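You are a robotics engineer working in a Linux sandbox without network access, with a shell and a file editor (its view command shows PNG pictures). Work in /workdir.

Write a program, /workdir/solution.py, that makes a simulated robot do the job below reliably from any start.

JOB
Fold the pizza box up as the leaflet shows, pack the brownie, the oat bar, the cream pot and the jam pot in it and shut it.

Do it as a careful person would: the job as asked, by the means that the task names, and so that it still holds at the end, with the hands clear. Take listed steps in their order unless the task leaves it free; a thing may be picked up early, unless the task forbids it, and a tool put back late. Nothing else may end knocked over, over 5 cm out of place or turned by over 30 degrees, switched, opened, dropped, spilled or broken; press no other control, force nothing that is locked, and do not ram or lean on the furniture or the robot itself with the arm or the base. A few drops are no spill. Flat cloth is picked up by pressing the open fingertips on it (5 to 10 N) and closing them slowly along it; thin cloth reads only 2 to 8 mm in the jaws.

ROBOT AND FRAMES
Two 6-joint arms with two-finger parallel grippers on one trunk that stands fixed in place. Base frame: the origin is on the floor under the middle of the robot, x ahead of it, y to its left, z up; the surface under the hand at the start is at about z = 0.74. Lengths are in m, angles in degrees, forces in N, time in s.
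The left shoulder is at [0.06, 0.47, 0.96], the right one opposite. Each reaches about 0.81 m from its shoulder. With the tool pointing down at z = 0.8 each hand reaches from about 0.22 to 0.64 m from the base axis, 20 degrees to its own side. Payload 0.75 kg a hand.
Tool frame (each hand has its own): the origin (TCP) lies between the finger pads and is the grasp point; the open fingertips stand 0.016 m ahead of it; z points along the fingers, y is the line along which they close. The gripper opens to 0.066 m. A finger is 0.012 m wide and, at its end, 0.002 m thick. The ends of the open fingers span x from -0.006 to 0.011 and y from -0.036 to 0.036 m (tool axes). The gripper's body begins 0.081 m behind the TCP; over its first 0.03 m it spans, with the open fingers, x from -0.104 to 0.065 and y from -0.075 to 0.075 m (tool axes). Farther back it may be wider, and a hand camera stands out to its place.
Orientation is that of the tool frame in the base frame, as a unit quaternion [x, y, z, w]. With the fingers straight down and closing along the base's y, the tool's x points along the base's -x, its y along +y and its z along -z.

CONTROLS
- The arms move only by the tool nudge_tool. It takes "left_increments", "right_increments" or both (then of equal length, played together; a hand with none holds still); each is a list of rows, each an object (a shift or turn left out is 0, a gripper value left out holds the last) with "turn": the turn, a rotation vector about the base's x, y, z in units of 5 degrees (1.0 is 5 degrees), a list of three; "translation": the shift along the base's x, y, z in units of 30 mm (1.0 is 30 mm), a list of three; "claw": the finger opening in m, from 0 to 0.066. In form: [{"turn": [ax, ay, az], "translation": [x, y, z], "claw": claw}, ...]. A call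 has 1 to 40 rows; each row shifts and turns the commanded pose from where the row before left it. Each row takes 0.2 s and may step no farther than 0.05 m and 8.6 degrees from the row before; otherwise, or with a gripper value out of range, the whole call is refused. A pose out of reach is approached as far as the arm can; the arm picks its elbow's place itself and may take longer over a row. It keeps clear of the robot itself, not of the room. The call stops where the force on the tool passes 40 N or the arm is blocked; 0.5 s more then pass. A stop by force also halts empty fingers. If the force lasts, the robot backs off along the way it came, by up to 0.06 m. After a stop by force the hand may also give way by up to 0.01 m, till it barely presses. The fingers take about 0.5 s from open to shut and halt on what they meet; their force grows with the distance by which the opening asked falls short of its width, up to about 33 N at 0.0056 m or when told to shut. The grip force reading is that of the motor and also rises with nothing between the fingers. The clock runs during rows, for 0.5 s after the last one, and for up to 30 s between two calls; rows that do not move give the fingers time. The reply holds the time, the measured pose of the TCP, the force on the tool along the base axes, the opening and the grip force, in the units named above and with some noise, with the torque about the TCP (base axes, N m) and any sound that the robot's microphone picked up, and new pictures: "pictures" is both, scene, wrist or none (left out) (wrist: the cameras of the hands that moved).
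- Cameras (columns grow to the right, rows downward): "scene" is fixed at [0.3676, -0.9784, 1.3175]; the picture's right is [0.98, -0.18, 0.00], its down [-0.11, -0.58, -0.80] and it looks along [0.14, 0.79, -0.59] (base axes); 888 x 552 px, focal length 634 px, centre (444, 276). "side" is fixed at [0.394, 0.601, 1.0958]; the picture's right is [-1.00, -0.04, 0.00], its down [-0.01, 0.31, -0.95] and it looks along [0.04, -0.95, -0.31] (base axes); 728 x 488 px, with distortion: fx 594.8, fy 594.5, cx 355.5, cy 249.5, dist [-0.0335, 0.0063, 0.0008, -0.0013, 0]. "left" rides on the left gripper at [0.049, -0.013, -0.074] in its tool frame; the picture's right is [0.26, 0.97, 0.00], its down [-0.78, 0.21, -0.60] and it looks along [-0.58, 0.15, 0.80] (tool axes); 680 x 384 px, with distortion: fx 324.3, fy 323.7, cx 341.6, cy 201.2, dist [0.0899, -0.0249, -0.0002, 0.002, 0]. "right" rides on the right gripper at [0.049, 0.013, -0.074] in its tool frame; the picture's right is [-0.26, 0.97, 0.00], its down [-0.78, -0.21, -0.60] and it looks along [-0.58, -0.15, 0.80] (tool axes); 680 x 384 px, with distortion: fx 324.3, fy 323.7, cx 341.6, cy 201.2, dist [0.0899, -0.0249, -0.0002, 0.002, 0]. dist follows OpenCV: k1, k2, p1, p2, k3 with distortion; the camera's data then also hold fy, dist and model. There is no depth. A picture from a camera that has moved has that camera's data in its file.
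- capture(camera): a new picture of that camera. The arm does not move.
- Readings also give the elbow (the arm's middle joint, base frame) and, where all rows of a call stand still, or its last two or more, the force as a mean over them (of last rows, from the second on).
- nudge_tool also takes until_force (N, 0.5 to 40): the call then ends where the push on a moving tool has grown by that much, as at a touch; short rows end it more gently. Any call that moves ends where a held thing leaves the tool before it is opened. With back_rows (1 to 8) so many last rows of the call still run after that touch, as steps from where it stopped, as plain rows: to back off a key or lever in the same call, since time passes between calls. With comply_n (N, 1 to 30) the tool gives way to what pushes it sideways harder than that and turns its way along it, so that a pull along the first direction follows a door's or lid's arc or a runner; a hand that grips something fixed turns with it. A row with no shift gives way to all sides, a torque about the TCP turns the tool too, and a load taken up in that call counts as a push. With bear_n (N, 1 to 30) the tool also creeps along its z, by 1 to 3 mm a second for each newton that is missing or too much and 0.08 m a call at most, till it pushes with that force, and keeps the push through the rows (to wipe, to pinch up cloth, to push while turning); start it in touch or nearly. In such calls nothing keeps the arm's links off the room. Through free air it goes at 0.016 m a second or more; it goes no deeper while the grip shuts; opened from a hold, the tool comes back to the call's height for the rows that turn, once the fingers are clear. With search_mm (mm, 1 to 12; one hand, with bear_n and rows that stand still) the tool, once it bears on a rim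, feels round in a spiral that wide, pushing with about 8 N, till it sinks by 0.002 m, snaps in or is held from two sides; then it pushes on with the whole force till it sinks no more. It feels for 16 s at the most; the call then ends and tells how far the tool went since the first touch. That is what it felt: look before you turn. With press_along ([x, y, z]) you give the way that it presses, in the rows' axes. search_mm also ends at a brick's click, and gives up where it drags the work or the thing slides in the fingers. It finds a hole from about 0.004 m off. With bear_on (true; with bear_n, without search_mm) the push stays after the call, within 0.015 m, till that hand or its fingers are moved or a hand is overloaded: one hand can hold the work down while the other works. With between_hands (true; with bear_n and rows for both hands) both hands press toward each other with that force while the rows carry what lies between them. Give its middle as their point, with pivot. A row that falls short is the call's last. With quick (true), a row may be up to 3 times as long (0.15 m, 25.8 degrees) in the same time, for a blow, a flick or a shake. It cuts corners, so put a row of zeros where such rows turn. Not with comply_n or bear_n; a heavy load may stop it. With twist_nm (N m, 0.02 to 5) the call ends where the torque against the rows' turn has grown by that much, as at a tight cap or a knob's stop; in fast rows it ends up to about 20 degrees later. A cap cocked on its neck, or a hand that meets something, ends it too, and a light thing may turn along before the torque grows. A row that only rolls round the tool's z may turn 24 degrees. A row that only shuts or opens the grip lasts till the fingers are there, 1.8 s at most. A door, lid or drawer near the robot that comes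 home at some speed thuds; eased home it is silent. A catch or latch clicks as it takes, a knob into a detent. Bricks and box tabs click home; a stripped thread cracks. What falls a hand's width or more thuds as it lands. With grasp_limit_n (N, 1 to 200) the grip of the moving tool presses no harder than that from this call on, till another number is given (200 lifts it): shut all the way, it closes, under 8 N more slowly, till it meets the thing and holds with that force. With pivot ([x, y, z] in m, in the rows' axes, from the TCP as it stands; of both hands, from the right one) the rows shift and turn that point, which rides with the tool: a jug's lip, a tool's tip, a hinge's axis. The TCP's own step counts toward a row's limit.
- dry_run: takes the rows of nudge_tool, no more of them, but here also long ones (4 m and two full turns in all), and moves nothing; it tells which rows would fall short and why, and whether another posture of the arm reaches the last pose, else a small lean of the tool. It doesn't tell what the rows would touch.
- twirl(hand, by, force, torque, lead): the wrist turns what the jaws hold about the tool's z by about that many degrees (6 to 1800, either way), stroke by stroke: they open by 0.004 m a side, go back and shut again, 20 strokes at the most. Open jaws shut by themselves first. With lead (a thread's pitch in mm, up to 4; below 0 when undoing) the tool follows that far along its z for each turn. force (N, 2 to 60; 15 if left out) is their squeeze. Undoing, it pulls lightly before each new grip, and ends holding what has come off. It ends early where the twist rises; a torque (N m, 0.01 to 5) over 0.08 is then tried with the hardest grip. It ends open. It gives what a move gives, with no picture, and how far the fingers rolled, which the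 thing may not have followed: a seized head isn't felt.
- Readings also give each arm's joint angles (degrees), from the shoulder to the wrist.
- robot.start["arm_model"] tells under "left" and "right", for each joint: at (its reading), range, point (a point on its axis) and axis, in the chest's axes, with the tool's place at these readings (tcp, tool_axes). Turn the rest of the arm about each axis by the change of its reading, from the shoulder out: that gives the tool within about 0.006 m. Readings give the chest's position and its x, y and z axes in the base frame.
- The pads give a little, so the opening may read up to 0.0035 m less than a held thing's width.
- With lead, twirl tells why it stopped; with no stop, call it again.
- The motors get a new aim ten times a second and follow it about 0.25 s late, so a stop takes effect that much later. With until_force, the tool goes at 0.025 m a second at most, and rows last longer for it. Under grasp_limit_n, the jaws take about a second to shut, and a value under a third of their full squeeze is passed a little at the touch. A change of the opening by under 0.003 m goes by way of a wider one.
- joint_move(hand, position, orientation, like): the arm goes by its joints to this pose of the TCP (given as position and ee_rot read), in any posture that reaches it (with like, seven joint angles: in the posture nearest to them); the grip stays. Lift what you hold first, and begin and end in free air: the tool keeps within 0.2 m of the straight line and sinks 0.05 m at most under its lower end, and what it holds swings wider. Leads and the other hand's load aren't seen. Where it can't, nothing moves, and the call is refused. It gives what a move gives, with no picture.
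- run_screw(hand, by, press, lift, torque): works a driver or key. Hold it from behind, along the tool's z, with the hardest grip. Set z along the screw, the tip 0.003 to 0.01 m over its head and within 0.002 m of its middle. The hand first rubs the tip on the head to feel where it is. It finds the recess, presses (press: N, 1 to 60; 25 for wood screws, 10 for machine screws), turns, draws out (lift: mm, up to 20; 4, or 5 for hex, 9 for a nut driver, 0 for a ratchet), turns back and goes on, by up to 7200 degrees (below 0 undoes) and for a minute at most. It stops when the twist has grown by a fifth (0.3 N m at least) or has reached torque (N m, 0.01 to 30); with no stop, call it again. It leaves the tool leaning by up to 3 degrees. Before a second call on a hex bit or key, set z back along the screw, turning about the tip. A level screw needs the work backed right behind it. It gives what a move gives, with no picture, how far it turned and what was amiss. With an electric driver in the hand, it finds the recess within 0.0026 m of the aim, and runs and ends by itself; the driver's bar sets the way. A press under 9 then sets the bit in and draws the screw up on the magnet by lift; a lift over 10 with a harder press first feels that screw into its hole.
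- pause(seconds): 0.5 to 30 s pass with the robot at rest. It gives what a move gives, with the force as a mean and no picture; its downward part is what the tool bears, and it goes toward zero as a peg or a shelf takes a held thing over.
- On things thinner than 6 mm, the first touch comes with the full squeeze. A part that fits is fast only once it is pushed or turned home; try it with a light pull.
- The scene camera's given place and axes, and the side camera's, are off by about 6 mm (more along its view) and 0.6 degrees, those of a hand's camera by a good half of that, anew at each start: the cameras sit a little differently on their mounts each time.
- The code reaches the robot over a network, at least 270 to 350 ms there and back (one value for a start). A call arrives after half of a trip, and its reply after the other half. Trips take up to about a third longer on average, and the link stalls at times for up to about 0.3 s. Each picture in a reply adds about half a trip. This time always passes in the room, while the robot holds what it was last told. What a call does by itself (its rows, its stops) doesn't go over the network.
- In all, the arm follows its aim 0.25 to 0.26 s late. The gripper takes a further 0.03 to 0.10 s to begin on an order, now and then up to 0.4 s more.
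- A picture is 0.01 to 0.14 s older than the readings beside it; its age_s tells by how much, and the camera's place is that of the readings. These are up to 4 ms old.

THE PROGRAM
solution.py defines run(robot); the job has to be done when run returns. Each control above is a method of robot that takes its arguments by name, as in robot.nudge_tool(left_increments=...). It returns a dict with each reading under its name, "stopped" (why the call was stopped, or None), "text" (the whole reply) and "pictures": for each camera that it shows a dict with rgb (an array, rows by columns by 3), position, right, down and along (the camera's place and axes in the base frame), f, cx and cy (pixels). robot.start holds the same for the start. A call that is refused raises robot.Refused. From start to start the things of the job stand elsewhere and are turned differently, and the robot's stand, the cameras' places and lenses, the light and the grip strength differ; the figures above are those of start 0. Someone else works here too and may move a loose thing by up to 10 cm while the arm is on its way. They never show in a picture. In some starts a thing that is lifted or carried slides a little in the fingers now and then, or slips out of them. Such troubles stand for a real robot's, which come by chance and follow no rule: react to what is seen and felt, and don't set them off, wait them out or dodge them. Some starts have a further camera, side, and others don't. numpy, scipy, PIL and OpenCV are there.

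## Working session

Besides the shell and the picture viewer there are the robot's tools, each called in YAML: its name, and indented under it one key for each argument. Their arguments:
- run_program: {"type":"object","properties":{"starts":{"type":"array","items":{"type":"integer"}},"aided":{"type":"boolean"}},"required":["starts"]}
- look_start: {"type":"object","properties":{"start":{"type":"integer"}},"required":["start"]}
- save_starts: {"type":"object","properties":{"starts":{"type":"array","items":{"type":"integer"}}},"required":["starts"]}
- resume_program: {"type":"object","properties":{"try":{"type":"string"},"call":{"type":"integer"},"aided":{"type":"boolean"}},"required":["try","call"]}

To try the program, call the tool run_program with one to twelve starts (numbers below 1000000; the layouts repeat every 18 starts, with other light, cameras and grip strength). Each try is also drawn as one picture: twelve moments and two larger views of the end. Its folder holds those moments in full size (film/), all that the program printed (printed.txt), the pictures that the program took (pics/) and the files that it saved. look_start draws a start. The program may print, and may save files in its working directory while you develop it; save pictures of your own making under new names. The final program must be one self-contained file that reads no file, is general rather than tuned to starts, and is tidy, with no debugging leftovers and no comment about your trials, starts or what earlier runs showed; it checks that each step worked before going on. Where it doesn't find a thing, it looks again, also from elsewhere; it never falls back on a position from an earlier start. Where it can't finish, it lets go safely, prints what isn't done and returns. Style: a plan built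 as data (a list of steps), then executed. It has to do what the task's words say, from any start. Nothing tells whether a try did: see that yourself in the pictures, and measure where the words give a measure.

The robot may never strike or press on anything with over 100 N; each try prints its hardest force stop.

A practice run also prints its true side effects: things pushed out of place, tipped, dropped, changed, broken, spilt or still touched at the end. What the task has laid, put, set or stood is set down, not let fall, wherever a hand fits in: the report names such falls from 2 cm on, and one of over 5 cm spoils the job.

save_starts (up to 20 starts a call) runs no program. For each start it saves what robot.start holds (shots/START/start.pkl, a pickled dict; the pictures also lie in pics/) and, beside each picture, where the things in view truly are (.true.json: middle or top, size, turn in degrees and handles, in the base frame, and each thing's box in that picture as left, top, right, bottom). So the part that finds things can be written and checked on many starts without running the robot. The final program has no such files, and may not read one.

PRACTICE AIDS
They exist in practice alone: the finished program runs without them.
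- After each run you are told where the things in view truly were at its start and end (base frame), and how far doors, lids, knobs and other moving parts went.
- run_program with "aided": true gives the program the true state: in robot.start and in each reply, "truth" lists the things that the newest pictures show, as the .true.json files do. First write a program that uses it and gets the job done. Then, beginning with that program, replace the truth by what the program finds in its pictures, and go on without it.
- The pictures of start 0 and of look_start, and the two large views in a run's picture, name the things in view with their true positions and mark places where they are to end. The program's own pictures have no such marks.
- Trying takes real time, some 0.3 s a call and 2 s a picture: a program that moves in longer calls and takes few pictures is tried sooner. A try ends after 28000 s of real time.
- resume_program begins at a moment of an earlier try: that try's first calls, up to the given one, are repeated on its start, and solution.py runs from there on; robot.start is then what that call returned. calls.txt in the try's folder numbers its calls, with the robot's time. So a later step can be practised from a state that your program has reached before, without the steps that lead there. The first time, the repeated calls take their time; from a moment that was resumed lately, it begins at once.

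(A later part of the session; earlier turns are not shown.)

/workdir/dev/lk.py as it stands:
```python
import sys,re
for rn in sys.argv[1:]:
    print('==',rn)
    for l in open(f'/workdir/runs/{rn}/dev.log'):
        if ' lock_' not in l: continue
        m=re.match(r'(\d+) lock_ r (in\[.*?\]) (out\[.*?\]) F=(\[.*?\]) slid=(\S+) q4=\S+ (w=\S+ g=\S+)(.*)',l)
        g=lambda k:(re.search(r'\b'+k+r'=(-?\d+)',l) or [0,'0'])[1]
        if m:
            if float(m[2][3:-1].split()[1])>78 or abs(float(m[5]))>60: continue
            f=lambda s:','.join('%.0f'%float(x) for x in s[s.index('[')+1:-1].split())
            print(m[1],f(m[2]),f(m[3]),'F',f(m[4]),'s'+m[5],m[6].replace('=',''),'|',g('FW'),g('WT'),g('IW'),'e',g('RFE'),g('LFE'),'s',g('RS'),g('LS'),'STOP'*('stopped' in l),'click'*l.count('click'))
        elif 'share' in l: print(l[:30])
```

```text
truly, at the end (base frame, m): pizza box middle [0.395, -0.194, 0.741], turned -171.0 degrees; brownie middle [0.426, -0.23, 0.755], turned 99.0 degrees; pizza box inside top [0.395, -0.196, 0.743], turned -171.0 degrees; oat bar middle [0.421, -0.156, 0.753], turned 99.0 degrees; cream pot middle [0.359, -0.229, 0.753], turned 6.0 degrees; jam pot middle [0.356, -0.155, 0.753], turned 95.0 degrees; blue tea towel middle [0.4, 0.544, 0.767], its own corners [[0.459, 0.624, 0.75], [0.409, 0.577, 0.745], [0.318, 0.462, 0.746], [0.435, 0.555, 0.773]], 19% lying open; pizza box right back ear middle [0.347, -0.291, 0.763], turned to 89.3 degrees (shut 90.0, open 0.0); green napkin middle [0.535, 0.566, 0.76], its own corners [[0.551, 0.626, 0.745], [0.578, 0.543, 0.745], [0.515, 0.459, 0.751], [0.437, 0.6, 0.768]], 31% lying open; pizza box back wall middle [0.409, -0.286, 0.763], turned to 87.1 degrees (shut 90.0, open 0.0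); laundry tray middle [0.535, 0.57, 0.762], turned -90.0 degrees; pizza box left back ear middle [0.47, -0.272, 0.763], turned to 89.3 degrees (shut 90.0, open 0.0); pizza box lid middle [0.396, -0.201, 0.784], turned to 93.4 degrees (shut 90.0, open 0.0); pizza box right lid wing middle [0.317, -0.211, 0.767], turned to 97.0 degrees (shut 90.0, open 0.0); pizza box right side middle [0.309, -0.207, 0.763], turned to 89.7 degrees (shut 90.0, open 0.0); pizza box left lid wing middle [0.477, -0.186, 0.767], turned to 90.1 degrees (shut 90.0, open 0.0)
truly, parts that move: pizza box right front ear turns from 90 (shut) to 0 (open) degrees: -0 at the start, -25 to 139.2 on the way, 89.5 at the end; pizza box right side turns from 90 (shut) to 0 (open) degrees: 0 at the start, 0 to 145 on the way, 89.7 at the end; pizza box wall top turns from 90 (shut) to 0 (open) degrees: -0 at the start, -0.1 to 113 on the way, 94.8 at the end; pizza box inner wall turns from 90 (shut) to 0 (open) degrees: 0 at the start, -1.1 to 110.2 on the way, 84.2 at the end; pizza box front wall turns from 90 (shut) to 0 (open) degrees: -0 at the start, -0.2 to 92.7 on the way, 89.4 at the end; pizza box right back ear turns from 90 (shut) to 0 (open) degrees: 0 at the start, -25 to 148.5 on the way, 89.3 at the end; pizza box left front ear turns from 90 (shut) to 0 (open) degrees: -0 at the start, -21.6 to 132.9 on the way, 89.5 at the end; pizza box back wall turns from 90 (shut) to 0 (open) degrees: -0 at the start, -1.4 to 90.6 on the way, 87.1 at the end
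MARK 863 press t=1750
END BW=87 FW=89 IW=84 LBE=89 LFE=90 LW=90 LS=90 lid=93 LF=86 RBE=89 RFE=90 RW=97 RS=90 WT=95 box=[ 395. -194.  741.] -171.0 tilt=0

start 26: the program ran to its end; ended at 986 s after 488 calls; force stops 2, the hardest at 48 N; side effects: none; picture: runs/091_start26/film.png
truly, at the start (base frame, m): pizza box middle [0.384, -0.217, 0.741], turned -175.0 degrees; brownie middle [0.508, 0.075, 0.757], turned -169.0 degrees; pizza box inside top [0.384, -0.219, 0.743], turned -175.0 degrees; oat bar middle [0.415, 0.067, 0.755], turned -86.0 degrees; cream pot middle [0.495, 0.184, 0.755], turned -173.0 degrees; jam pot middle [0.405, 0.173, 0.755], turned -173.0 degrees; pizza box front wall middle [0.374, -0.104, 0.741], turned to -0.0 degrees (shut 90.0, open 0.0); pizza box wall top middle [0.372, -0.08, 0.741], turned to 0.0 degrees (shut 90.0, open 0.0); pizza box right side middle [0.276, -0.226, 0.741], turned to 0.0 degrees (shut 90.0, open 0.0); pizza box left side middle [0.491, -0.208, 0.741], turned to 0.0 degrees (shut 90.0, open 0.0); pizza box inner wall middle [0.37, -0.055, 0.741], turned to 0.0 degrees (shut 90.0, open 0.0); pizza box right front ear middle [0.267, -0.111, 0.741], turned to -0.0 degrees (shut 90.0, open 0.0); pizza box left front ear middle [0.482, -0.093, 0.741], turned to -0.0 degrees (shut 90.0, open 0.0); pizza box back wall middle [0.393, -0.33, 0.741], turned to -0.0 degrees (shut 90.0, open 0.0); snack tray middle [0.457, 0.124, 0.742], turned -173.0 degrees; pizza box right back ear middle [0.285, -0.338, 0.741], turned to 0.0 degrees (shut 90.0, open 0.0)
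truly, at the end (base frame, m): pizza box middle [0.385, -0.311, 0.742], turned 169.0 degrees; brownie middle [0.508, 0.075, 0.757], turned -169.0 degrees; pizza box inside top [0.385, -0.312, 0.743], turned 169.0 degrees; oat bar middle [0.415, 0.067, 0.755], turned -86.0 degrees; cream pot middle [0.495, 0.184, 0.755], turned -173.0 degrees; jam pot middle [0.405, 0.173, 0.755], turned -173.0 degrees; pizza box left front ear middle [0.465, -0.229, 0.767], turned to 76.1 degrees (shut 90.0, open 0.0); pizza box front wall middle [0.406, -0.199, 0.742], turned to 0.0 degrees (shut 90.0, open 0.0); pizza box wall top middle [0.411, -0.175, 0.742], turned to 10.4 degrees (shut 90.0, open 0.0); pizza box inner wall middle [0.415, -0.152, 0.748], turned to 5.2 degrees (shut 90.0, open 0.0); pizza box right front ear middle [0.34, -0.207, 0.767], turned to 79.2 degrees (shut 90.0, open 0.0); pizza box left side middle [0.474, -0.327, 0.763], turned to 81.0 degrees (shut 90.0, open 0.0); pizza box right side middle [0.297, -0.294, 0.763], turned to 80.9 degrees (shut 90.0, open 0.0); pizza box left back ear middle [0.433, -0.411, 0.767], turned to 86.7 degrees (shut 90.0, open 0.0); pizza box right back ear middle [0.304, -0.387, 0.767], turned to 86.0 degrees (shut 90.0, open 0.0); pizza box back wall middle [0.364, -0.422, 0.742], turned to -0.2 degrees (shut 90.0, open 0.0)
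truly, parts that move: pizza box front wall turns from 90 (shut) to 0 (open) degrees: -0 at the start, -3.5 to 0.6 on the way, 0 at the end; pizza box wall top turns from 90 (shut) to 0 (open) degrees: 0 at the start, -1 to 73.3 on the way, 10.4 at the end; pizza box right side turns from 90 (shut) to 0 (open) degrees: 0 at the start, 0 to 146.4 on the way, 80.9 at the end; pizza box left side turns from 90 (shut) to 0 (open) degrees: 0 at the start, 0 to 145.3 on the way, 81 at the end; pizza box inner wall turns from 90 (shut) to 0 (open) degrees: 0 at the start, 0 to 19.9 on the way, 5.2 at the end; pizza box right front ear turns from 90 (shut) to 0 (open) degrees: -0 at the start, -27.9 to 138.2 on the way, 79.2 at the end; pizza box left front ear turns from 90 (shut) to 0 (open) degrees: -0 at the start, -25.5 to 131.2 on the way, 76.1 at the end; pizza box back wall turns from 90 (shut) to 0 (open) degrees: -0 at the start, -0.5 to 0.4 on the way, -0.2 at the end
TROUBLE 487 fold FW the front wall does not stay up
END IW=5 LBE=87 LFE=76 LS=81 RBE=86 RFE=79 RS=81 WT=10 box=[ 385. -311.  742.] 169.0 tilt=0

start 27: the program ran to its end; ended at 1757 s after 861 calls; force stops 1, the hardest at 42 N; side effects: none; picture: runs/091_start27/film.png
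truly, at the start (base frame, m): pizza box middle [0.337, -0.196, 0.741], turned -149.0 degrees; brownie middle [0.372, 0.185, 0.757], turned -2.0 degrees; pizza box inside top [0.338, -0.197, 0.743], turned -149.0 degrees; oat bar middle [0.465, 0.173, 0.755], turned 81.0 degrees; cream pot middle [0.362, 0.076, 0.755], turned -6.0 degrees; jam pot middle [0.451, 0.067, 0.755], turned -6.0 degrees; snack tray middle [0.412, 0.126, 0.742], turned -6.0 degrees; pizza box front wall middle [0.278, -0.099, 0.741], turned to -0.0 degrees (shut 90.0, open 0.0); pizza box wall top middle [0.265, -0.078, 0.741], turned to 0.0 degrees (shut 90.0, open 0.0); pizza box left front ear middle [0.369, -0.041, 0.741], turned to -0.0 degrees (shut 90.0, open 0.0); pizza box inner wall middle [0.252, -0.057, 0.741], turned to 0.0 degrees (shut 90.0, open 0.0); pizza box left side middle [0.429, -0.139, 0.741], turned to 0.0 degrees (shut 90.0, open 0.0); pizza box right front ear middle [0.185, -0.154, 0.741], turned to -0.0 degrees (shut 90.0, open 0.0); pizza box right side middle [0.245, -0.252, 0.741], turned to 0.0 degrees (shut 90.0, open 0.0); blue tea towel middle [0.3, 0.445, 0.767], its own corners [[0.359, 0.524, 0.75], [0.309, 0.477, 0.745], [0.218, 0.362, 0.746], [0.335, 0.455, 0.773]], 19% lying open; pizza box back wall middle [0.396, -0.292, 0.741], turned to -0.0 degrees (shut 90.0, open 0.0)
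truly, at the end (base frame, m): pizza box middle [0.398, -0.205, 0.741], turned -173.0 degrees; brownie middle [0.429, -0.241, 0.755], turned 6.0 degrees; pizza box inside top [0.398, -0.206, 0.743], turned -173.0 degrees; oat bar middle [0.424, -0.164, 0.753], turned 97.0 degrees; cream pot middle [0.362, -0.241, 0.753], turned -57.0 degrees; jam pot middle [0.362, -0.168, 0.753], turned 39.0 degrees; green napkin middle [0.434, 0.467, 0.76], its own corners [[0.451, 0.526, 0.745], [0.478, 0.444, 0.745], [0.414, 0.36, 0.751], [0.337, 0.5, 0.768]], 31% lying open; blue tea towel middle [0.3, 0.445, 0.767], its own corners [[0.359, 0.524, 0.75], [0.309, 0.477, 0.745], [0.218, 0.362, 0.746], [0.335, 0.455, 0.773]], 19% lying open; laundry tray middle [0.435, 0.47, 0.762], turned -90.0 degrees; pizza box right back ear middle [0.347, -0.3, 0.763], turned to 89.4 degrees (shut 90.0, open 0.0); pizza box back wall middle [0.409, -0.297, 0.763], turned to 87.2 degrees (shut 90.0, open 0.0); yellow bar cloth middle [0.569, 0.453, 0.762], its own corners [[0.606, 0.558, 0.767], [0.582, 0.429, 0.745], [0.562, 0.33, 0.786], [0.483, 0.493, 0.77]], 33% lying open; pizza box left back ear middle [0.47, -0.285, 0.763], turned to 89.4 degrees (shut 90.0, open 0.0); pizza box lid middle [0.399, -0.212, 0.781], turned to 94.9 degrees (shut 90.0, open 0.0); pizza box right lid wing middle [0.319, -0.219, 0.765], turned to 97.0 degrees (shut 90.0, open 0.0); pizza box right side middle [0.312, -0.215, 0.763], turned to 89.5 degrees (shut 90.0, open 0.0)
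truly, parts that move: pizza box front wall turns from 90 (shut) to 0 (open) degrees: -0 at the start, -0.2 to 95.1 on the way, 89.3 at the end; pizza box wall top turns from 90 (shut) to 0 (open) degrees: 0 at the start, 0 to 112.9 on the way, 91.9 at the end; pizza box left front ear turns from 90 (shut) to 0 (open) degrees: -0 at the start, -26.5 to 130.9 on the way, 89.5 at the end; pizza box inner wall turns from 90 (shut) to 0 (open) degrees: 0 at the start, -1.2 to 107.2 on the way, 87.2 at the end; pizza box left side turns from 90 (shut) to 0 (open) degrees: 0 at the start, 0 to 145.5 on the way, 89.5 at the end; pizza box right front ear turns from 90 (shut) to 0 (open) degrees: -0 at the start, -27.9 to 137 on the way, 89.5 at the end; pizza box right side turns from 90 (shut) to 0 (open) degrees: 0 at the start, 0 to 146.4 on the way, 89.5 at the end; pizza box back wall turns from 90 (shut) to 0 (open) degrees: -0 at the start, -1 to 90 on the way, 87.2 at the end
MARK 859 press t=1746
END BW=87 FW=89 IW=87 LBE=89 LFE=90 LW=90 LS=90 lid=95 LF=85 RBE=89 RFE=90 RW=97 RS=90 WT=92 box=[ 398. -205.  741.] -173.0 tilt=0

start 30: the program ran to its end; ended at 1778 s after 869 calls; force stops 0; side effects: none; picture: runs/091_start30/film.png
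truly, at the start (base frame, m): pizza box middle [0.476, -0.22, 0.741], turned -179.0 degrees; brownie middle [0.318, 0.185, 0.757], turned 76.0 degrees; pizza box inside top [0.476, -0.221, 0.743], turned -179.0 degrees; oat bar middle [0.349, 0.272, 0.755], turned 159.0 degrees; cream pot middle [0.423, 0.151, 0.755], turned 72.0 degrees; jam pot middle [0.45, 0.237, 0.755], turned 72.0 degrees; snack tray middle [0.384, 0.211, 0.742], turned 72.0 degrees; pizza box right front ear middle [0.366, -0.106, 0.741], turned to -0.0 degrees (shut 90.0, open 0.0); blue tea towel middle [0.35, 0.444, 0.767], its own corners [[0.409, 0.524, 0.75], [0.359, 0.477, 0.745], [0.268, 0.362, 0.746], [0.385, 0.455, 0.773]], 19% lying open; pizza box right side middle [0.368, -0.221, 0.741], turned to 0.0 degrees (shut 90.0, open 0.0); green napkin middle [0.485, 0.466, 0.76], its own corners [[0.501, 0.526, 0.745], [0.528, 0.443, 0.745], [0.465, 0.359, 0.751], [0.387, 0.5, 0.768]], 31% lying open; pizza box wall top middle [0.474, -0.081, 0.741], turned to -0.0 degrees (shut 90.0, open 0.0); pizza box front wall middle [0.474, -0.106, 0.741], turned to -0.0 degrees (shut 90.0, open 0.0); pizza box inner wall middle [0.474, -0.057, 0.741], turned to 0.0 degrees (shut 90.0, open 0.0); laundry tray middle [0.485, 0.47, 0.762], turned -90.0 degrees; pizza box right back ear middle [0.37, -0.334, 0.741], turned to 0.0 degrees (shut 90.0, open 0.0)
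truly, at the end (base frame, m): pizza box middle [0.404, -0.194, 0.741], turned -173.0 degrees; brownie middle [0.436, -0.233, 0.755], turned 96.0 degrees; pizza box inside top [0.404, -0.196, 0.743], turned -173.0 degrees; oat bar middle [0.431, -0.156, 0.753], turned 97.0 degrees; cream pot middle [0.369, -0.229, 0.753], turned -11.0 degrees; jam pot middle [0.373, -0.158, 0.753], turned 79.0 degrees; blue tea towel middle [0.35, 0.444, 0.767], its own corners [[0.409, 0.524, 0.75], [0.359, 0.477, 0.745], [0.268, 0.362, 0.746], [0.385, 0.455, 0.773]], 19% lying open; green napkin middle [0.485, 0.466, 0.76], its own corners [[0.501, 0.526, 0.745], [0.528, 0.443, 0.745], [0.465, 0.359, 0.751], [0.387, 0.5, 0.768]], 31% lying open; laundry tray middle [0.485, 0.47, 0.762], turned -90.0 degrees; pizza box right back ear middle [0.352, -0.289, 0.763], turned to 89.3 degrees (shut 90.0, open 0.0); pizza box back wall middle [0.415, -0.286, 0.763], turned to 87.2 degrees (shut 90.0, open 0.0); pizza box left back ear middle [0.476, -0.275, 0.763], turned to 89.3 degrees (shut 90.0, open 0.0); pizza box lid middle [0.405, -0.201, 0.783], turned to 93.9 degrees (shut 90.0, open 0.0); pizza box right lid wing middle [0.325, -0.208, 0.766], turned to 95.9 degrees (shut 90.0, open 0.0); pizza box right side middle [0.318, -0.204, 0.763], turned to 89.8 degrees (shut 90.0, open 0.0); yellow bar cloth middle [0.619, 0.452, 0.762], its own corners [[0.657, 0.558, 0.767], [0.632, 0.429, 0.745], [0.612, 0.33, 0.786], [0.533, 0.493, 0.77]], 33% lying open
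truly, parts that move: pizza box right front ear turns from 90 (shut) to 0 (open) degrees: -0 at the start, -26.9 to 136.4 on the way, 89.5 at the end; pizza box right side turns from 90 (shut) to 0 (open) degrees: 0 at the start, 0 to 145.7 on the way, 89.8 at the end; pizza box wall top turns from 90 (shut) to 0 (open) degrees: -0 at the start, -0 to 113.4 on the way, 94.9 at the end; pizza box front wall turns from 90 (shut) to 0 (open) degrees: -0 at the start, -0.2 to 95.2 on the way, 89.4 at the end; pizza box inner wall turns from 90 (shut) to 0 (open) degrees: 0 at the start, -1.2 to 108.8 on the way, 84.1 at the end; pizza box right back ear turns from 90 (shut) to 0 (open) degrees: 0 at the start, -26.8 to 148 on the way, 89.3 at the end; pizza box right lid wing turns from 90 (shut) to 0 (open) degrees: 0 at the start, 0 to 161.7 on the way, 95.9 at the end; pizza box lid turns from 90 (shut) to 0 (open) degrees: 0 at the start, -1.3 to 93.9 on the way, 93.9 at the end
MARK 867 press t=1767
END BW=87 FW=89 IW=84 LBE=89 LFE=90 LW=91 LS=90 lid=94 LF=86 RBE=89 RFE=90 RW=96 RS=90 WT=95 box=[ 404. -194.  741.] -173.0 tilt=0

start 31: the program ran to its end; ended at 1295 s after 655 calls; force stops 2, the hardest at 40 N; side effects: none; picture: runs/091_start31/film.png
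truly, at the start (base frame, m): pizza box middle [0.431, -0.146, 0.741], turned -169.0 degrees; brownie middle [0.351, 0.262, 0.757], turned 71.0 degrees; pizza box inside top [0.432, -0.147, 0.743], turned -169.0 degrees; oat bar middle [0.39, 0.347, 0.755], turned 154.0 degrees; cream pot middle [0.452, 0.219, 0.755], turned 67.0 degrees; jam pot middle [0.487, 0.301, 0.755], turned 67.0 degrees; snack tray middle [0.419, 0.282, 0.742], turned 67.0 degrees; pizza box right front ear middle [0.303, -0.054, 0.741], turned to -0.0 degrees (shut 90.0, open 0.0); pizza box wall top middle [0.404, -0.01, 0.741], turned to 0.0 degrees (shut 90.0, open 0.0); pizza box inner wall middle [0.399, 0.014, 0.741], turned to 0.0 degrees (shut 90.0, open 0.0); pizza box front wall middle [0.409, -0.035, 0.741], turned to -0.0 degrees (shut 90.0, open 0.0); pizza box right side middle [0.325, -0.167, 0.741], turned to 0.0 degrees (shut 90.0, open 0.0); blue tea towel middle [0.35, 0.544, 0.767], its own corners [[0.409, 0.624, 0.75], [0.359, 0.577, 0.745], [0.268, 0.462, 0.746], [0.385, 0.555, 0.773]], 19% lying open; pizza box left front ear middle [0.515, -0.011, 0.741], turned to -0.0 degrees (shut 90.0, open 0.0); pizza box right back ear middle [0.348, -0.277, 0.741], turned to 0.0 degrees (shut 90.0, open 0.0); green napkin middle [0.485, 0.566, 0.76], its own corners [[0.501, 0.626, 0.745], [0.528, 0.543, 0.745], [0.465, 0.459, 0.751], [0.387, 0.6, 0.768]], 31% lying open
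truly, at the end (base frame, m): pizza box middle [0.41, -0.371, 0.742], turned -163.0 degrees; brownie middle [0.351, 0.262, 0.757], turned 71.0 degrees; pizza box inside top [0.41, -0.373, 0.743], turned -163.0 degrees; oat bar middle [0.39, 0.347, 0.755], turned 154.0 degrees; cream pot middle [0.452, 0.219, 0.755], turned 67.0 degrees; jam pot middle [0.487, 0.301, 0.755], turned 67.0 degrees; pizza box inner wall middle [0.381, -0.281, 0.786], turned to 57.4 degrees (shut 90.0, open 0.0); blue tea towel middle [0.35, 0.544, 0.767], its own corners [[0.409, 0.624, 0.75], [0.359, 0.577, 0.745], [0.268, 0.462, 0.746], [0.385, 0.555, 0.773]], 19% lying open; pizza box right side middle [0.326, -0.397, 0.763], turned to 86.3 degrees (shut 90.0, open 0.0); pizza box right front ear middle [0.324, -0.303, 0.765], turned to 84.5 degrees (shut 90.0, open 0.0); pizza box wall top middle [0.375, -0.26, 0.779], turned to 58.8 degrees (shut 90.0, open 0.0); pizza box front wall middle [0.378, -0.271, 0.759], turned to 52.9 degrees (shut 90.0, open 0.0); pizza box right back ear middle [0.376, -0.476, 0.764], turned to 85.9 degrees (shut 90.0, open 0.0); green napkin middle [0.485, 0.566, 0.76], its own corners [[0.501, 0.626, 0.745], [0.528, 0.543, 0.745], [0.465, 0.459, 0.751], [0.387, 0.6, 0.768]], 31% lying open; pizza box left front ear middle [0.441, -0.266, 0.765], turned to 84.3 degrees (shut 90.0, open 0.0); laundry tray middle [0.485, 0.57, 0.762], turned -90.0 degrees
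truly, parts that move: pizza box right front ear turns from 90 (shut) to 0 (open) degrees: -0 at the start, -25.5 to 138.5 on the way, 84.5 at the end; pizza box wall top turns from 90 (shut) to 0 (open) degrees: 0 at the start, 0 to 110.1 on the way, 58.8 at the end; pizza box inner wall turns from 90 (shut) to 0 (open) degrees: 0 at the start, 0 to 109.5 on the way, 57.4 at the end; pizza box front wall turns from 90 (shut) to 0 (open) degrees: -0 at the start, -0.2 to 94.6 on the way, 52.9 at the end; pizza box right side turns from 90 (shut) to 0 (open) degrees: 0 at the start, 0 to 145.4 on the way, 86.3 at the end; pizza box left front ear turns from 90 (shut) to 0 (open) degrees: -0 at the start, -18.3 to 131.8 on the way, 84.3 at the end; pizza box right back ear turns from 90 (shut) to 0 (open) degrees: 0 at the start, -25.4 to 147.5 on the way, 85.9 at the end; pizza box right lid wing turns from 90 (shut) to 0 (open) degrees: 0 at the start, 0 to 161.1 on the way, 96.6 at the end
TROUBLE 654 fold LF the box does not stay in its place
END FW=53 IW=57 LBE=88 LFE=84 LW=94 LS=86 LF=1 RBE=86 RFE=84 RW=97 RS=86 WT=59 box=[ 410. -371.  742.] -163.0 tilt=0

start 32: the program ran to its end; ended at 1842 s after 920 calls; force stops 2, the hardest at 47 N; side effects: none; picture: runs/091_start32/film.png
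truly, at the start (base frame, m): pizza box middle [0.362, -0.245, 0.741], turned -159.0 degrees; brownie middle [0.461, 0.231, 0.757], turned -67.0 degrees; pizza box inside top [0.363, -0.247, 0.743], turned -159.0 degrees; oat bar middle [0.489, 0.142, 0.755], turned 16.0 degrees; cream pot middle [0.357, 0.195, 0.755], turned -71.0 degrees; jam pot middle [0.387, 0.11, 0.755], turned -71.0 degrees; pizza box wall top middle [0.312, -0.116, 0.741], turned to 0.0 degrees (shut 90.0, open 0.0); pizza box front wall middle [0.321, -0.14, 0.741], turned to -0.0 degrees (shut 90.0, open 0.0); pizza box inner wall middle [0.303, -0.094, 0.741], turned to 0.0 degrees (shut 90.0, open 0.0); pizza box left front ear middle [0.42, -0.098, 0.741], turned to -0.0 degrees (shut 90.0, open 0.0); pizza box right front ear middle [0.219, -0.177, 0.741], turned to -0.0 degrees (shut 90.0, open 0.0); pizza box left side middle [0.463, -0.206, 0.741], turned to 0.0 degrees (shut 90.0, open 0.0); pizza box right side middle [0.261, -0.285, 0.741], turned to 0.0 degrees (shut 90.0, open 0.0); pizza box back wall middle [0.404, -0.351, 0.741], turned to -0.0 degrees (shut 90.0, open 0.0); pizza box left back ear middle [0.504, -0.31, 0.741], turned to 0.0 degrees (shut 90.0, open 0.0); pizza box right back ear middle [0.303, -0.389, 0.741], turned to 0.0 degrees (shut 90.0, open 0.0)
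truly, at the end (base frame, m): pizza box middle [0.399, -0.197, 0.741], turned -173.0 degrees; brownie middle [0.429, -0.233, 0.755], turned 7.0 degrees; pizza box inside top [0.399, -0.198, 0.743], turned -173.0 degrees; oat bar middle [0.425, -0.16, 0.753], turned -83.0 degrees; cream pot middle [0.357, -0.234, 0.753], turned -153.0 degrees; jam pot middle [0.365, -0.158, 0.753], turned -34.0 degrees; blue tea towel middle [0.35, 0.444, 0.767], its own corners [[0.409, 0.524, 0.75], [0.359, 0.477, 0.745], [0.268, 0.362, 0.746], [0.385, 0.455, 0.773]], 19% lying open; green napkin middle [0.485, 0.466, 0.76], its own corners [[0.501, 0.526, 0.745], [0.528, 0.443, 0.745], [0.465, 0.359, 0.751], [0.387, 0.5, 0.768]], 31% lying open; laundry tray middle [0.485, 0.47, 0.762], turned -90.0 degrees; pizza box right back ear middle [0.349, -0.292, 0.763], turned to 89.3 degrees (shut 90.0, open 0.0); pizza box back wall middle [0.411, -0.288, 0.763], turned to 87.2 degrees (shut 90.0, open 0.0); pizza box left back ear middle [0.472, -0.277, 0.763], turned to 89.3 degrees (shut 90.0, open 0.0); pizza box lid middle [0.4, -0.204, 0.782], turned to 94.4 degrees (shut 90.0, open 0.0); pizza box right lid wing middle [0.32, -0.211, 0.765], turned to 95.0 degrees (shut 90.0, open 0.0); pizza box right side middle [0.313, -0.207, 0.763], turned to 89.7 degrees (shut 90.0, open 0.0); yellow bar cloth middle [0.619, 0.452, 0.762], its own corners [[0.657, 0.558, 0.767], [0.632, 0.429, 0.745], [0.612, 0.33, 0.786], [0.533, 0.493, 0.77]], 33% lying open
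truly, parts that move: pizza box wall top turns from 90 (shut) to 0 (open) degrees: 0 at the start, 0 to 111.9 on the way, 94.8 at the end; pizza box front wall turns from 90 (shut) to 0 (open) degrees: -0 at the start, -0.4 to 99.8 on the way, 89.4 at the end; pizza box inner wall turns from 90 (shut) to 0 (open) degrees: 0 at the start, -0.9 to 109.2 on the way, 84.2 at the end; pizza box left front ear turns from 90 (shut) to 0 (open) degrees: -0 at the start, -24.4 to 132.4 on the way, 89.5 at the end; pizza box right front ear turns from 90 (shut) to 0 (open) degrees: -0 at the start, -27.9 to 146.1 on the way, 89.5 at the end; pizza box left side turns from 90 (shut) to 0 (open) degrees: 0 at the start, 0 to 144.7 on the way, 89.7 at the end; pizza box right side turns from 90 (shut) to 0 (open) degrees: 0 at the start, 0 to 146.6 on the way, 89.7 at the end; pizza box back wall turns from 90 (shut) to 0 (open) degrees: -0 at the start, -1.4 to 90.4 on the way, 87.2 at the end
MARK 918 press t=1830
END BW=87 FW=89 IW=84 LBE=89 LFE=90 LW=91 LS=90 lid=94 LF=85 RBE=89 RFE=90 RW=95 RS=90 WT=95 box=[ 399. -197.  741.] -173.0 tilt=0

start 33: the program ran to its end; ended at 1711 s after 817 calls; force stops 0; side effects: none; picture: runs/091_start33/film.png
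truly, at the start (base frame, m): pizza box middle [0.36, -0.21, 0.741], turned 178.0 degrees; brownie middle [0.532, 0.143, 0.757], turned -94.0 degrees; pizza box inside top [0.36, -0.212, 0.743], turned 178.0 degrees; oat bar middle [0.516, 0.051, 0.755], turned -11.0 degrees; cream pot middle [0.423, 0.158, 0.755], turned -98.0 degrees; jam pot middle [0.41, 0.069, 0.755], turned -98.0 degrees; pizza box front wall middle [0.364, -0.097, 0.741], turned to -0.0 degrees (shut 90.0, open 0.0); pizza box left side middle [0.468, -0.214, 0.741], turned to 0.0 degrees (shut 90.0, open 0.0); pizza box right side middle [0.252, -0.206, 0.741], turned to 0.0 degrees (shut 90.0, open 0.0); pizza box wall top middle [0.365, -0.072, 0.741], turned to 0.0 degrees (shut 90.0, open 0.0); pizza box back wall middle [0.356, -0.323, 0.741], turned to -0.0 degrees (shut 90.0, open 0.0); snack tray middle [0.471, 0.106, 0.742], turned -98.0 degrees; pizza box left front ear middle [0.472, -0.098, 0.741], turned to -0.0 degrees (shut 90.0, open 0.0); pizza box inner wall middle [0.366, -0.047, 0.741], turned to 0.0 degrees (shut 90.0, open 0.0); pizza box right front ear middle [0.256, -0.091, 0.741], turned to -0.0 degrees (shut 90.0, open 0.0); pizza box left back ear middle [0.464, -0.326, 0.741], turned to 0.0 degrees (shut 90.0, open 0.0)
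truly, at the end (base frame, m): pizza box middle [0.399, -0.197, 0.741], turned -172.0 degrees; brownie middle [0.431, -0.233, 0.755], turned -82.0 degrees; pizza box inside top [0.399, -0.199, 0.743], turned -172.0 degrees; oat bar middle [0.425, -0.16, 0.753], turned -82.0 degrees; cream pot middle [0.362, -0.231, 0.753], turned 178.0 degrees; jam pot middle [0.362, -0.162, 0.753], turned -60.0 degrees; blue tea towel middle [0.35, 0.444, 0.767], its own corners [[0.409, 0.524, 0.75], [0.359, 0.477, 0.745], [0.268, 0.362, 0.746], [0.385, 0.455, 0.773]], 19% lying open; green napkin middle [0.485, 0.466, 0.76], its own corners [[0.501, 0.526, 0.745], [0.528, 0.443, 0.745], [0.465, 0.359, 0.751], [0.387, 0.5, 0.768]], 31% lying open; laundry tray middle [0.485, 0.47, 0.762], turned -90.0 degrees; pizza box right back ear middle [0.35, -0.293, 0.763], turned to 89.3 degrees (shut 90.0, open 0.0); pizza box back wall middle [0.412, -0.289, 0.763], turned to 87.2 degrees (shut 90.0, open 0.0); pizza box left back ear middle [0.473, -0.276, 0.763], turned to 89.3 degrees (shut 90.0, open 0.0); pizza box lid middle [0.4, -0.204, 0.781], turned to 94.8 degrees (shut 90.0, open 0.0); pizza box right lid wing middle [0.321, -0.213, 0.765], turned to 96.5 degrees (shut 90.0, open 0.0); pizza box right side middle [0.313, -0.209, 0.763], turned to 89.8 degrees (shut 90.0, open 0.0); yellow bar cloth middle [0.619, 0.452, 0.762], its own corners [[0.657, 0.558, 0.767], [0.632, 0.429, 0.745], [0.612, 0.33, 0.786], [0.533, 0.493, 0.77]], 33% lying open
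truly, parts that move: pizza box front wall turns from 90 (shut) to 0 (open) degrees: -0 at the start, -0.2 to 94.7 on the way, 89.3 at the end; pizza box left side turns from 90 (shut) to 0 (open) degrees: 0 at the start, 0 to 144.9 on the way, 89.8 at the end; pizza box right side turns from 90 (shut) to 0 (open) degrees: 0 at the start, 0 to 145.6 on the way, 89.8 at the end; pizza box wall top turns from 90 (shut) to 0 (open) degrees: 0 at the start, 0 to 115.5 on the way, 95 at the end; pizza box back wall turns from 90 (shut) to 0 (open) degrees: -0 at the start, -1 to 90 on the way, 87.2 at the end; pizza box left front ear turns from 90 (shut) to 0 (open) degrees: -0 at the start, -24.7 to 134.3 on the way, 89.5 at the end; pizza box inner wall turns from 90 (shut) to 0 (open) degrees: 0 at the start, -1.1 to 109.4 on the way, 84.1 at the end; pizza box right front ear turns from 90 (shut) to 0 (open) degrees: -0 at the start, -25.6 to 136.7 on the way, 89.5 at the end
MARK 815 press t=1699
END BW=87 FW=89 IW=84 LBE=89 LFE=90 LW=91 LS=90 lid=95 LF=85 RBE=89 RFE=90 RW=96 RS=90 WT=95 box=[ 399. -197.  741.] -172.0 tilt=0
```

```bash
cd /workdir/dev; python lk.py 091_start21 091_start31 | cut -c1-110 | head -120
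```

```text
== 091_start21
420 -11,29 19,25 F -1,-2,3 s2 w30.0 g0 | 46 66 2 e 82 76 s 82 77  
421 3,26 5,26 F -0,0,4 s1 w2.0 g27 | 46 66 2 e 82 76 s 82 77  
422 -5,26 -3,27 F 5,4,2 s-3 w2.4 g27 | 45 66 2 e 88 76 s 92 77  
423 -15,26 15,25 F -3,-3,-4 s-1 w30.0 g0 | 45 66 2 e 84 76 s 87 77  
430 -7,34 22,28 F 1,1,3 s-2 w30.0 g0 | 45 66 2 e 84 76 s 87 77  
431 6,29 8,29 F 3,2,9 s-1 w2.0 g27 | 45 66 2 e 84 76 s 87 76  
432 -0,30 2,30 F 6,3,4 s1 w2.4 g27 | 44 66 2 e 84 88 s 87 92  
433 -14,28 16,28 F -8,-4,1 s0 w30.0 g0 | 44 66 2 e 84 81 s 87 85  
442 27,78 77,107 F -4,4,2 s8 w58.0 g0 | 44 66 2 e 84 81 s 87 85  
443 24,77 75,106 F 0,0,0 s8 w58.0 g0 | 44 66 2 e 84 81 s 87 85  
444 8,66 58,95 F 6,-6,-2 s8 w57.6 g0 | 42 84 3 e 83 80 s 87 84  
445 -10,61 41,87 F 6,-5,-2 s6 w57.6 g0 | 53 93 4 e 84 82 s 86 83  
446 -18,61 36,79 F -6,5,1 s5 w57.6 g0 | 60 91 4 e 85 83 s 85 82  
447 -29,53 29,59 F -6,8,6 s4 w58.0 g0 | 67 95 6 e 91 94 s 87 86  
448 -33,46 24,39 F -6,6,8 s4 w58.0 g1 | 73 97 9 e 97 100 s 90 90  
449 -34,46 23,34 F -4,7,12 s4 w58.0 g0 | 73 95 12 e 98 100 s 90 90  
450 -35,42 7,33 F 11,-5,9 s5 w43.6 g0 | 77 89 23 e 101 104 s 92 92  
451 -37,39 3,33 F 13,-6,16 s4 w40.8 g5 | 80 76 39 e 89 104 s 88 92  
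452 -38,39 3,33 F 11,-5,17 s4 w40.8 g5 | 81 76 39 e 89 104 s 88 92  
453 -38,38 2,32 F 5,-2,22 s4 w40.8 g4 | 82 76 40 e 89 104 s 88 92  
454 -38,37 2,32 F 6,-1,23 s4 w40.4 g4 | 82 75 41 e 89 104 s 88 92  
455 -38,36 1,31 F 10,-5,25 s4 w40.0 g3 | 83 72 44 e 89 104 s 88 92  
456 -49,7 -12,2 F 4,-3,6 s-5 w37.6 g6 | 81 66 62 e 89 89 s 89 89  
457 -44,4 -8,3 F 4,-2,3 s-2 w36.8 g7 | 81 68 59 e 89 89 s 89 89  
458 -40,4 -1,8 F 1,-1,14 s2 w39.2 g6 | 86 68 55 e 89 89 s 88 87  
459 -40,4 -3,8 F 5,-1,4 s2 w36.4 g26 | 90 45 78 e 90 90 s 88 87  
460 -45,4 2,10 F 4,-2,3 s-4 w47.6 g1 | 74 53 41 e 88 88 s 88 86  
461 -35,73 31,72 F -7,6,-0 s-25 w66.0 g0 | 49 53 41 e 84 83 s 87 85  
  share 464 lock_ 1.00 FW=49 I
470 -12,29 18,27 F -2,-2,3 s2 w30.0 g0 | 49 53 41 e 84 83 s 87 85  
471 -13,28 17,26 F 2,2,3 s2 w30.0 g0 | 49 53 41 e 84 83 s 87 85  
472 1,27 3,27 F 1,-0,4 s0 w2.0 g27 | 49 53 41 e 84 82 s 87 85  
473 7,27 9,27 F 4,5,2 s7 w2.0 g27 | 48 53 41 e 84 82 s 86 85  
474 -6,28 24,26 F 3,5,2 s7 w30.0 g0 | 48 53 41 e 84 82 s 86 85  
481 -13,29 17,26 F 2,2,2 s-2 w30.0 g0 | 48 53 41 e 84 82 s 86 85  
482 1,27 3,27 F -0,-1,6 s-2 w2.0 g27 | 48 53 41 e 83 82 s 86 84  
483 -2,27 1,27 F 8,2,-2 s-1 w2.4 g27 | 48 53 41 e 83 88 s 86 92  
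484 -14,28 16,28 F -7,-4,2 s-1 w30.0 g0 | 48 53 41 e 83 82 s 86 85  
491 10,71 60,101 F 2,-3,3 s8 w58.0 g0 | 48 53 41 e 83 82 s 86 85  
492 6,65 56,94 F 2,-2,4 s8 w58.0 g0 | 48 53 41 e 83 82 s 86 85  
493 6,65 56,94 F -6,6,1 s8 w58.0 g0 | 48 53 41 e 83 82 s 86 85  
494 8,66 58,95 F -4,6,1 s8 w58.0 g0 | 48 53 41 e 83 82 s 86 85  
495 4,62 54,91 F 1,-2,2 s8 w58.0 g0 | 48 55 41 e 83 82 s 86 85  
496 -14,55 41,73 F -6,6,2 s5 w58.0 g0 | 51 70 42 e 84 82 s 86 84  
497 -18,55 37,72 F 6,-5,-3 s5 w57.6 g0 | 54 70 42 e 84 86 s 86 84  
498 -30,54 28,60 F -7,5,0 s4 w58.0 g0 | 49 66 41 e 83 82 s 86 84  
499 -34,44 24,36 F -7,6,2 s2 w58.0 g0 | 46 66 41 e 82 81 s 86 84  
500 -36,42 20,30 F -7,7,3 s-4 w58.0 g0 | 42 66 41 e 82 80 s 86 84  
501 -41,35 2,25 F 8,-7,-3 s-23 w44.0 g0 | 40 66 41 e 82 79 s 86 84  
502 -39,31 1,25 F 8,-6,-0 s-24 w40.0 g4 | 40 65 44 e 82 79 s 86 84  
503 -31,24 -1,21 F 8,-7,0 s-29 w30.0 g1 | 36 59 38 e 82 77 s 86 83  
504 -20,19 -7,19 F 7,-6,1 s-38 w12.4 g5 | 31 52 28 e 81 76 s 86 83  
505 -16,12 -2,14 F 8,-4,4 s-38 w13.6 g7 | 15 78 26 e 81 76 s 86 83  
506 -16,12 -3,13 F 8,-4,5 s-38 w13.2 g7 | 15 79 26 e 81 76 s 86 83  
507 -16,11 -3,12 F 6,-4,8 s-39 w13.2 g8 | 14 80 26 e 81 76 s 86 83  
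508 -20,6 -7,8 F 2,-1,7 s-43 w13.2 g7 | 5 87 26 e 81 76 s 86 83  
509 -8,8 -4,9 F -5,5,-0 s-42 w4.0 g6 | 4 70 30 e 81 76 s 86 83  
510 -11,5 -7,5 F -5,4,5 s-47 w4.0 g6 | 0 67 30 e 81 76 s 86 83  
511 -11,5 -8,5 F 1,-2,13 s-47 w3.6 g6 | 0 67 30 e 81 76 s 86 83  
512 -9,7 -5,7 F -3,3,-1 s-43 w4.0 g6 | 3 64 30 e 81 75 s 86 83  
513 -13,8 2,7 F 1,0,-0 s-44 w14.8 g0 | 5 64 31 e 81 75 s 86 83  
  share 517 lock_ 0.62 FW=15 I
523 -9,29 20,26 F -1,-1,3 s1 w29.6 g0 | 15 57 31 e 81 75 s 86 83  
524 -12,28 17,26 F 4,5,1 s1 w29.6 g0 | 15 57 31 e 81 75 s 86 83  
525 -15,29 15,27 F 5,4,0 s1 w29.6 g0 | 15 57 31 e 81 75 s 86 83  
526 -12,28 17,26 F -1,-3,-2 s1 w29.6 g0 | 15 57 31 e 81 75 s 86 83  
527 2,27 4,26 F -3,-5,1 s1 w2.0 g27 | 15 57 31 e 81 75 s 85 83  
528 4,27 6,27 F 4,6,2 s3 w2.0 g27 | 15 57 31 e 81 75 s 85 83  
529 -11,29 19,26 F 3,5,2 s3 w30.0 g0 | 15 57 31 e 81 75 s 85 83  
533 -12,30 18,28 F -2,-0,3 s2 w30.0 g0 | 15 57 31 e 81 75 s 85 83  
534 2,28 4,28 F -2,-1,8 s2 w2.0 g27 | 15 57 31 e 81 75 s 85 83  
535 -4,28 -2,28 F 8,6,10 s-1 w2.4 g27 | 3 57 31 e 81 75 s 92 83  
536 -15,26 15,26 F -5,-5,-4 s-1 w30.0 g0 | 14 57 31 e 81 75 s 87 83  
543 -11,30 19,27 F 3,1,2 s-2 w30.0 g0 | 14 57 31 e 81 75 s 87 83  
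544 3,27 5,27 F 4,2,7 s-1 w2.0 g27 | 14 57 31 e 81 75 s 87 83  
545 -2,28 -0,28 F 8,6,1 s-1 w2.4 g27 | 0 57 31 e 81 75 s 87 92  
546 -14,27 16,27 F -7,-5,2 s-2 w30.0 g0 | 14 57 31 e 81 75 s 87 85  
553 1,77 51,106 F 1,-2,3 s7 w58.0 g0 | 14 57 31 e 81 75 s 87 85  
554 -3,68 48,97 F 2,-2,4 s7 w58.0 g0 | 14 57 31 e 81 75 s 87 85  
555 -21,58 34,76 F -5,6,0 s7 w58.0 g0 | 14 57 31 e 81 75 s 87 85  
556 -28,53 30,58 F -7,5,0 s7 w58.0 g0 | 14 57 31 e 81 75 s 87 85  
557 -36,44 22,36 F -8,6,1 s7 w58.0 g0 | 11 57 31 e 81 75 s 87 85  
558 -37,41 20,29 F -8,6,1 s7 w58.0 g0 | 7 57 31 e 81 75 s 87 85  
559 -40,36 3,26 F 8,-6,-4 s7 w44.0 g0 | 14 57 31 e 81 75 s 87 85  
560 -35,30 -3,24 F 8,-7,-4 s7 w32.0 g0 | 14 57 31 e 81 75 s 87 85  
561 -16,23 -16,23 F 7,-6,-2 s7 w0.0 g6 | 14 57 31 e 81 75 s 87 85  
562 -11,17 -11,17 F 8,-7,-4 s7 w0.0 g6 | 14 57 31 e 81 75 s 87 85  
563 -11,7 -11,7 F 7,-6,-3 s7 w0.0 g6 | 14 57 31 e 81 75 s 87 85  
564 4,12 4,12 F -5,5,1 s7 w0.0 g6 | 14 57 31 e 81 75 s 87 85  
565 -8,4 -8,4 F -4,3,4 s7 w0.0 g6 | 14 57 31 e 81 75 s 87 85  
566 -8,4 -8,4 F 3,-1,11 s7 w0.0 g6 | 14 57 31 e 81 75 s 87 85  
567 -4,7 -4,7 F -3,2,-1 s7 w0.0 g7 | 14 57 31 e 81 75 s 87 85  
568 -8,8 3,8 F -3,3,-1 s7 w11.2 g0 | 14 57 31 e 81 75 s 87 85  
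  share 572 lock_ 0.69 FW=14 I
578 -13,29 16,27 F 2,3,2 s-2 w30.0 g0 | 14 57 31 e 81 75 s 87 85  
579 0,27 2,27 F 2,1,7 s-2 w2.0 g28 | 14 57 31 e 81 75 s 87 85  
580 -2,27 0,28 F 8,3,-0 s-1 w2.4 g27 | 0 57 31 e 81 74 s 87 92  
581 -15,27 15,26 F -7,-6,2 s-2 w30.0 g0 | 13 57 31 e 81 74 s 87 85  
589 52,76 102,105 F -0,1,2 s8 w58.0 g0 | 13 57 31 e 81 74 s 87 85  
591 -19,62 36,81 F 1,1,1 s8 w58.0 g0 | 13 57 31 e 81 74 s 87 85  
592 -29,53 29,58 F -7,6,2 s8 w58.0 g0 | 13 57 31 e 81 74 s 87 85  
593 -36,45 21,37 F -8,5,1 s8 w58.0 g0 | 12 57 31 e 81 74 s 87 85  
594 -36,41 21,29 F -9,7,2 s8 w58.0 g0 | 7 57 31 e 81 74 s 87 85  
595 -39,35 4,26 F 8,-6,-4 s8 w44.0 g0 | 13 57 31 e 81 74 s 87 85  
596 -35,29 -6,24 F 6,-6,-3 s8 w29.6 g0 | 13 57 31 e 81 74 s 87 85  
597 -17,24 -17,24 F 9,-7,-4 s8 w0.0 g0 | 13 57 31 e 81 74 s 87 85  
598 -12,17 -12,17 F 8,-6,-4 s8 w0.0 g0 | 13 57 31 e 81 74 s 87 85  
599 -11,7 -11,7 F 8,-6,-4 s8 w0.0 g0 | 13 57 31 e 81 74 s 87 85  
600 4,13 4,13 F -3,3,2 s8 w0.0 g0 | 13 57 31 e 81 74 s 87 85  
601 -9,4 -9,4 F -7,5,4 s8 w0.0 g0 | 13 57 31 e 81 74 s 87 85  
602 -9,4 -9,4 F -5,4,12 s8 w0.0 g0 | 13 57 31 e 81 74 s 87 85  
603 -6,6 -6,6 F -3,2,-1 s8 w0.0 g0 | 13 57 31 e 81 74 s 87 85  
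604 -10,8 1,8 F -4,4,-0 s8 w11.2 g0 | 13 57 31 e 81 74 s 87 85  
  share 608 lock_ 0.69 FW=13 I
== 091_start31
428 -10,30 20,24 F -1,-1,4 s-3 w30.0 g0 | 53 57 3 e 82 79 s 80 78  
429 4,27 6,26 F 1,1,7 s-2 w1.9 g32 | 53 57 3 e 82 79 s 80 78  
430 -5,27 -3,27 F 5,5,5 s-5 w2.1 g32 | 52 57 3 e 88 78 s 92 78  
431 -14,26 16,25 F -4,-4,-5 s-4 w29.8 g0 | 52 57 3 e 84 78 s 86 78  
```

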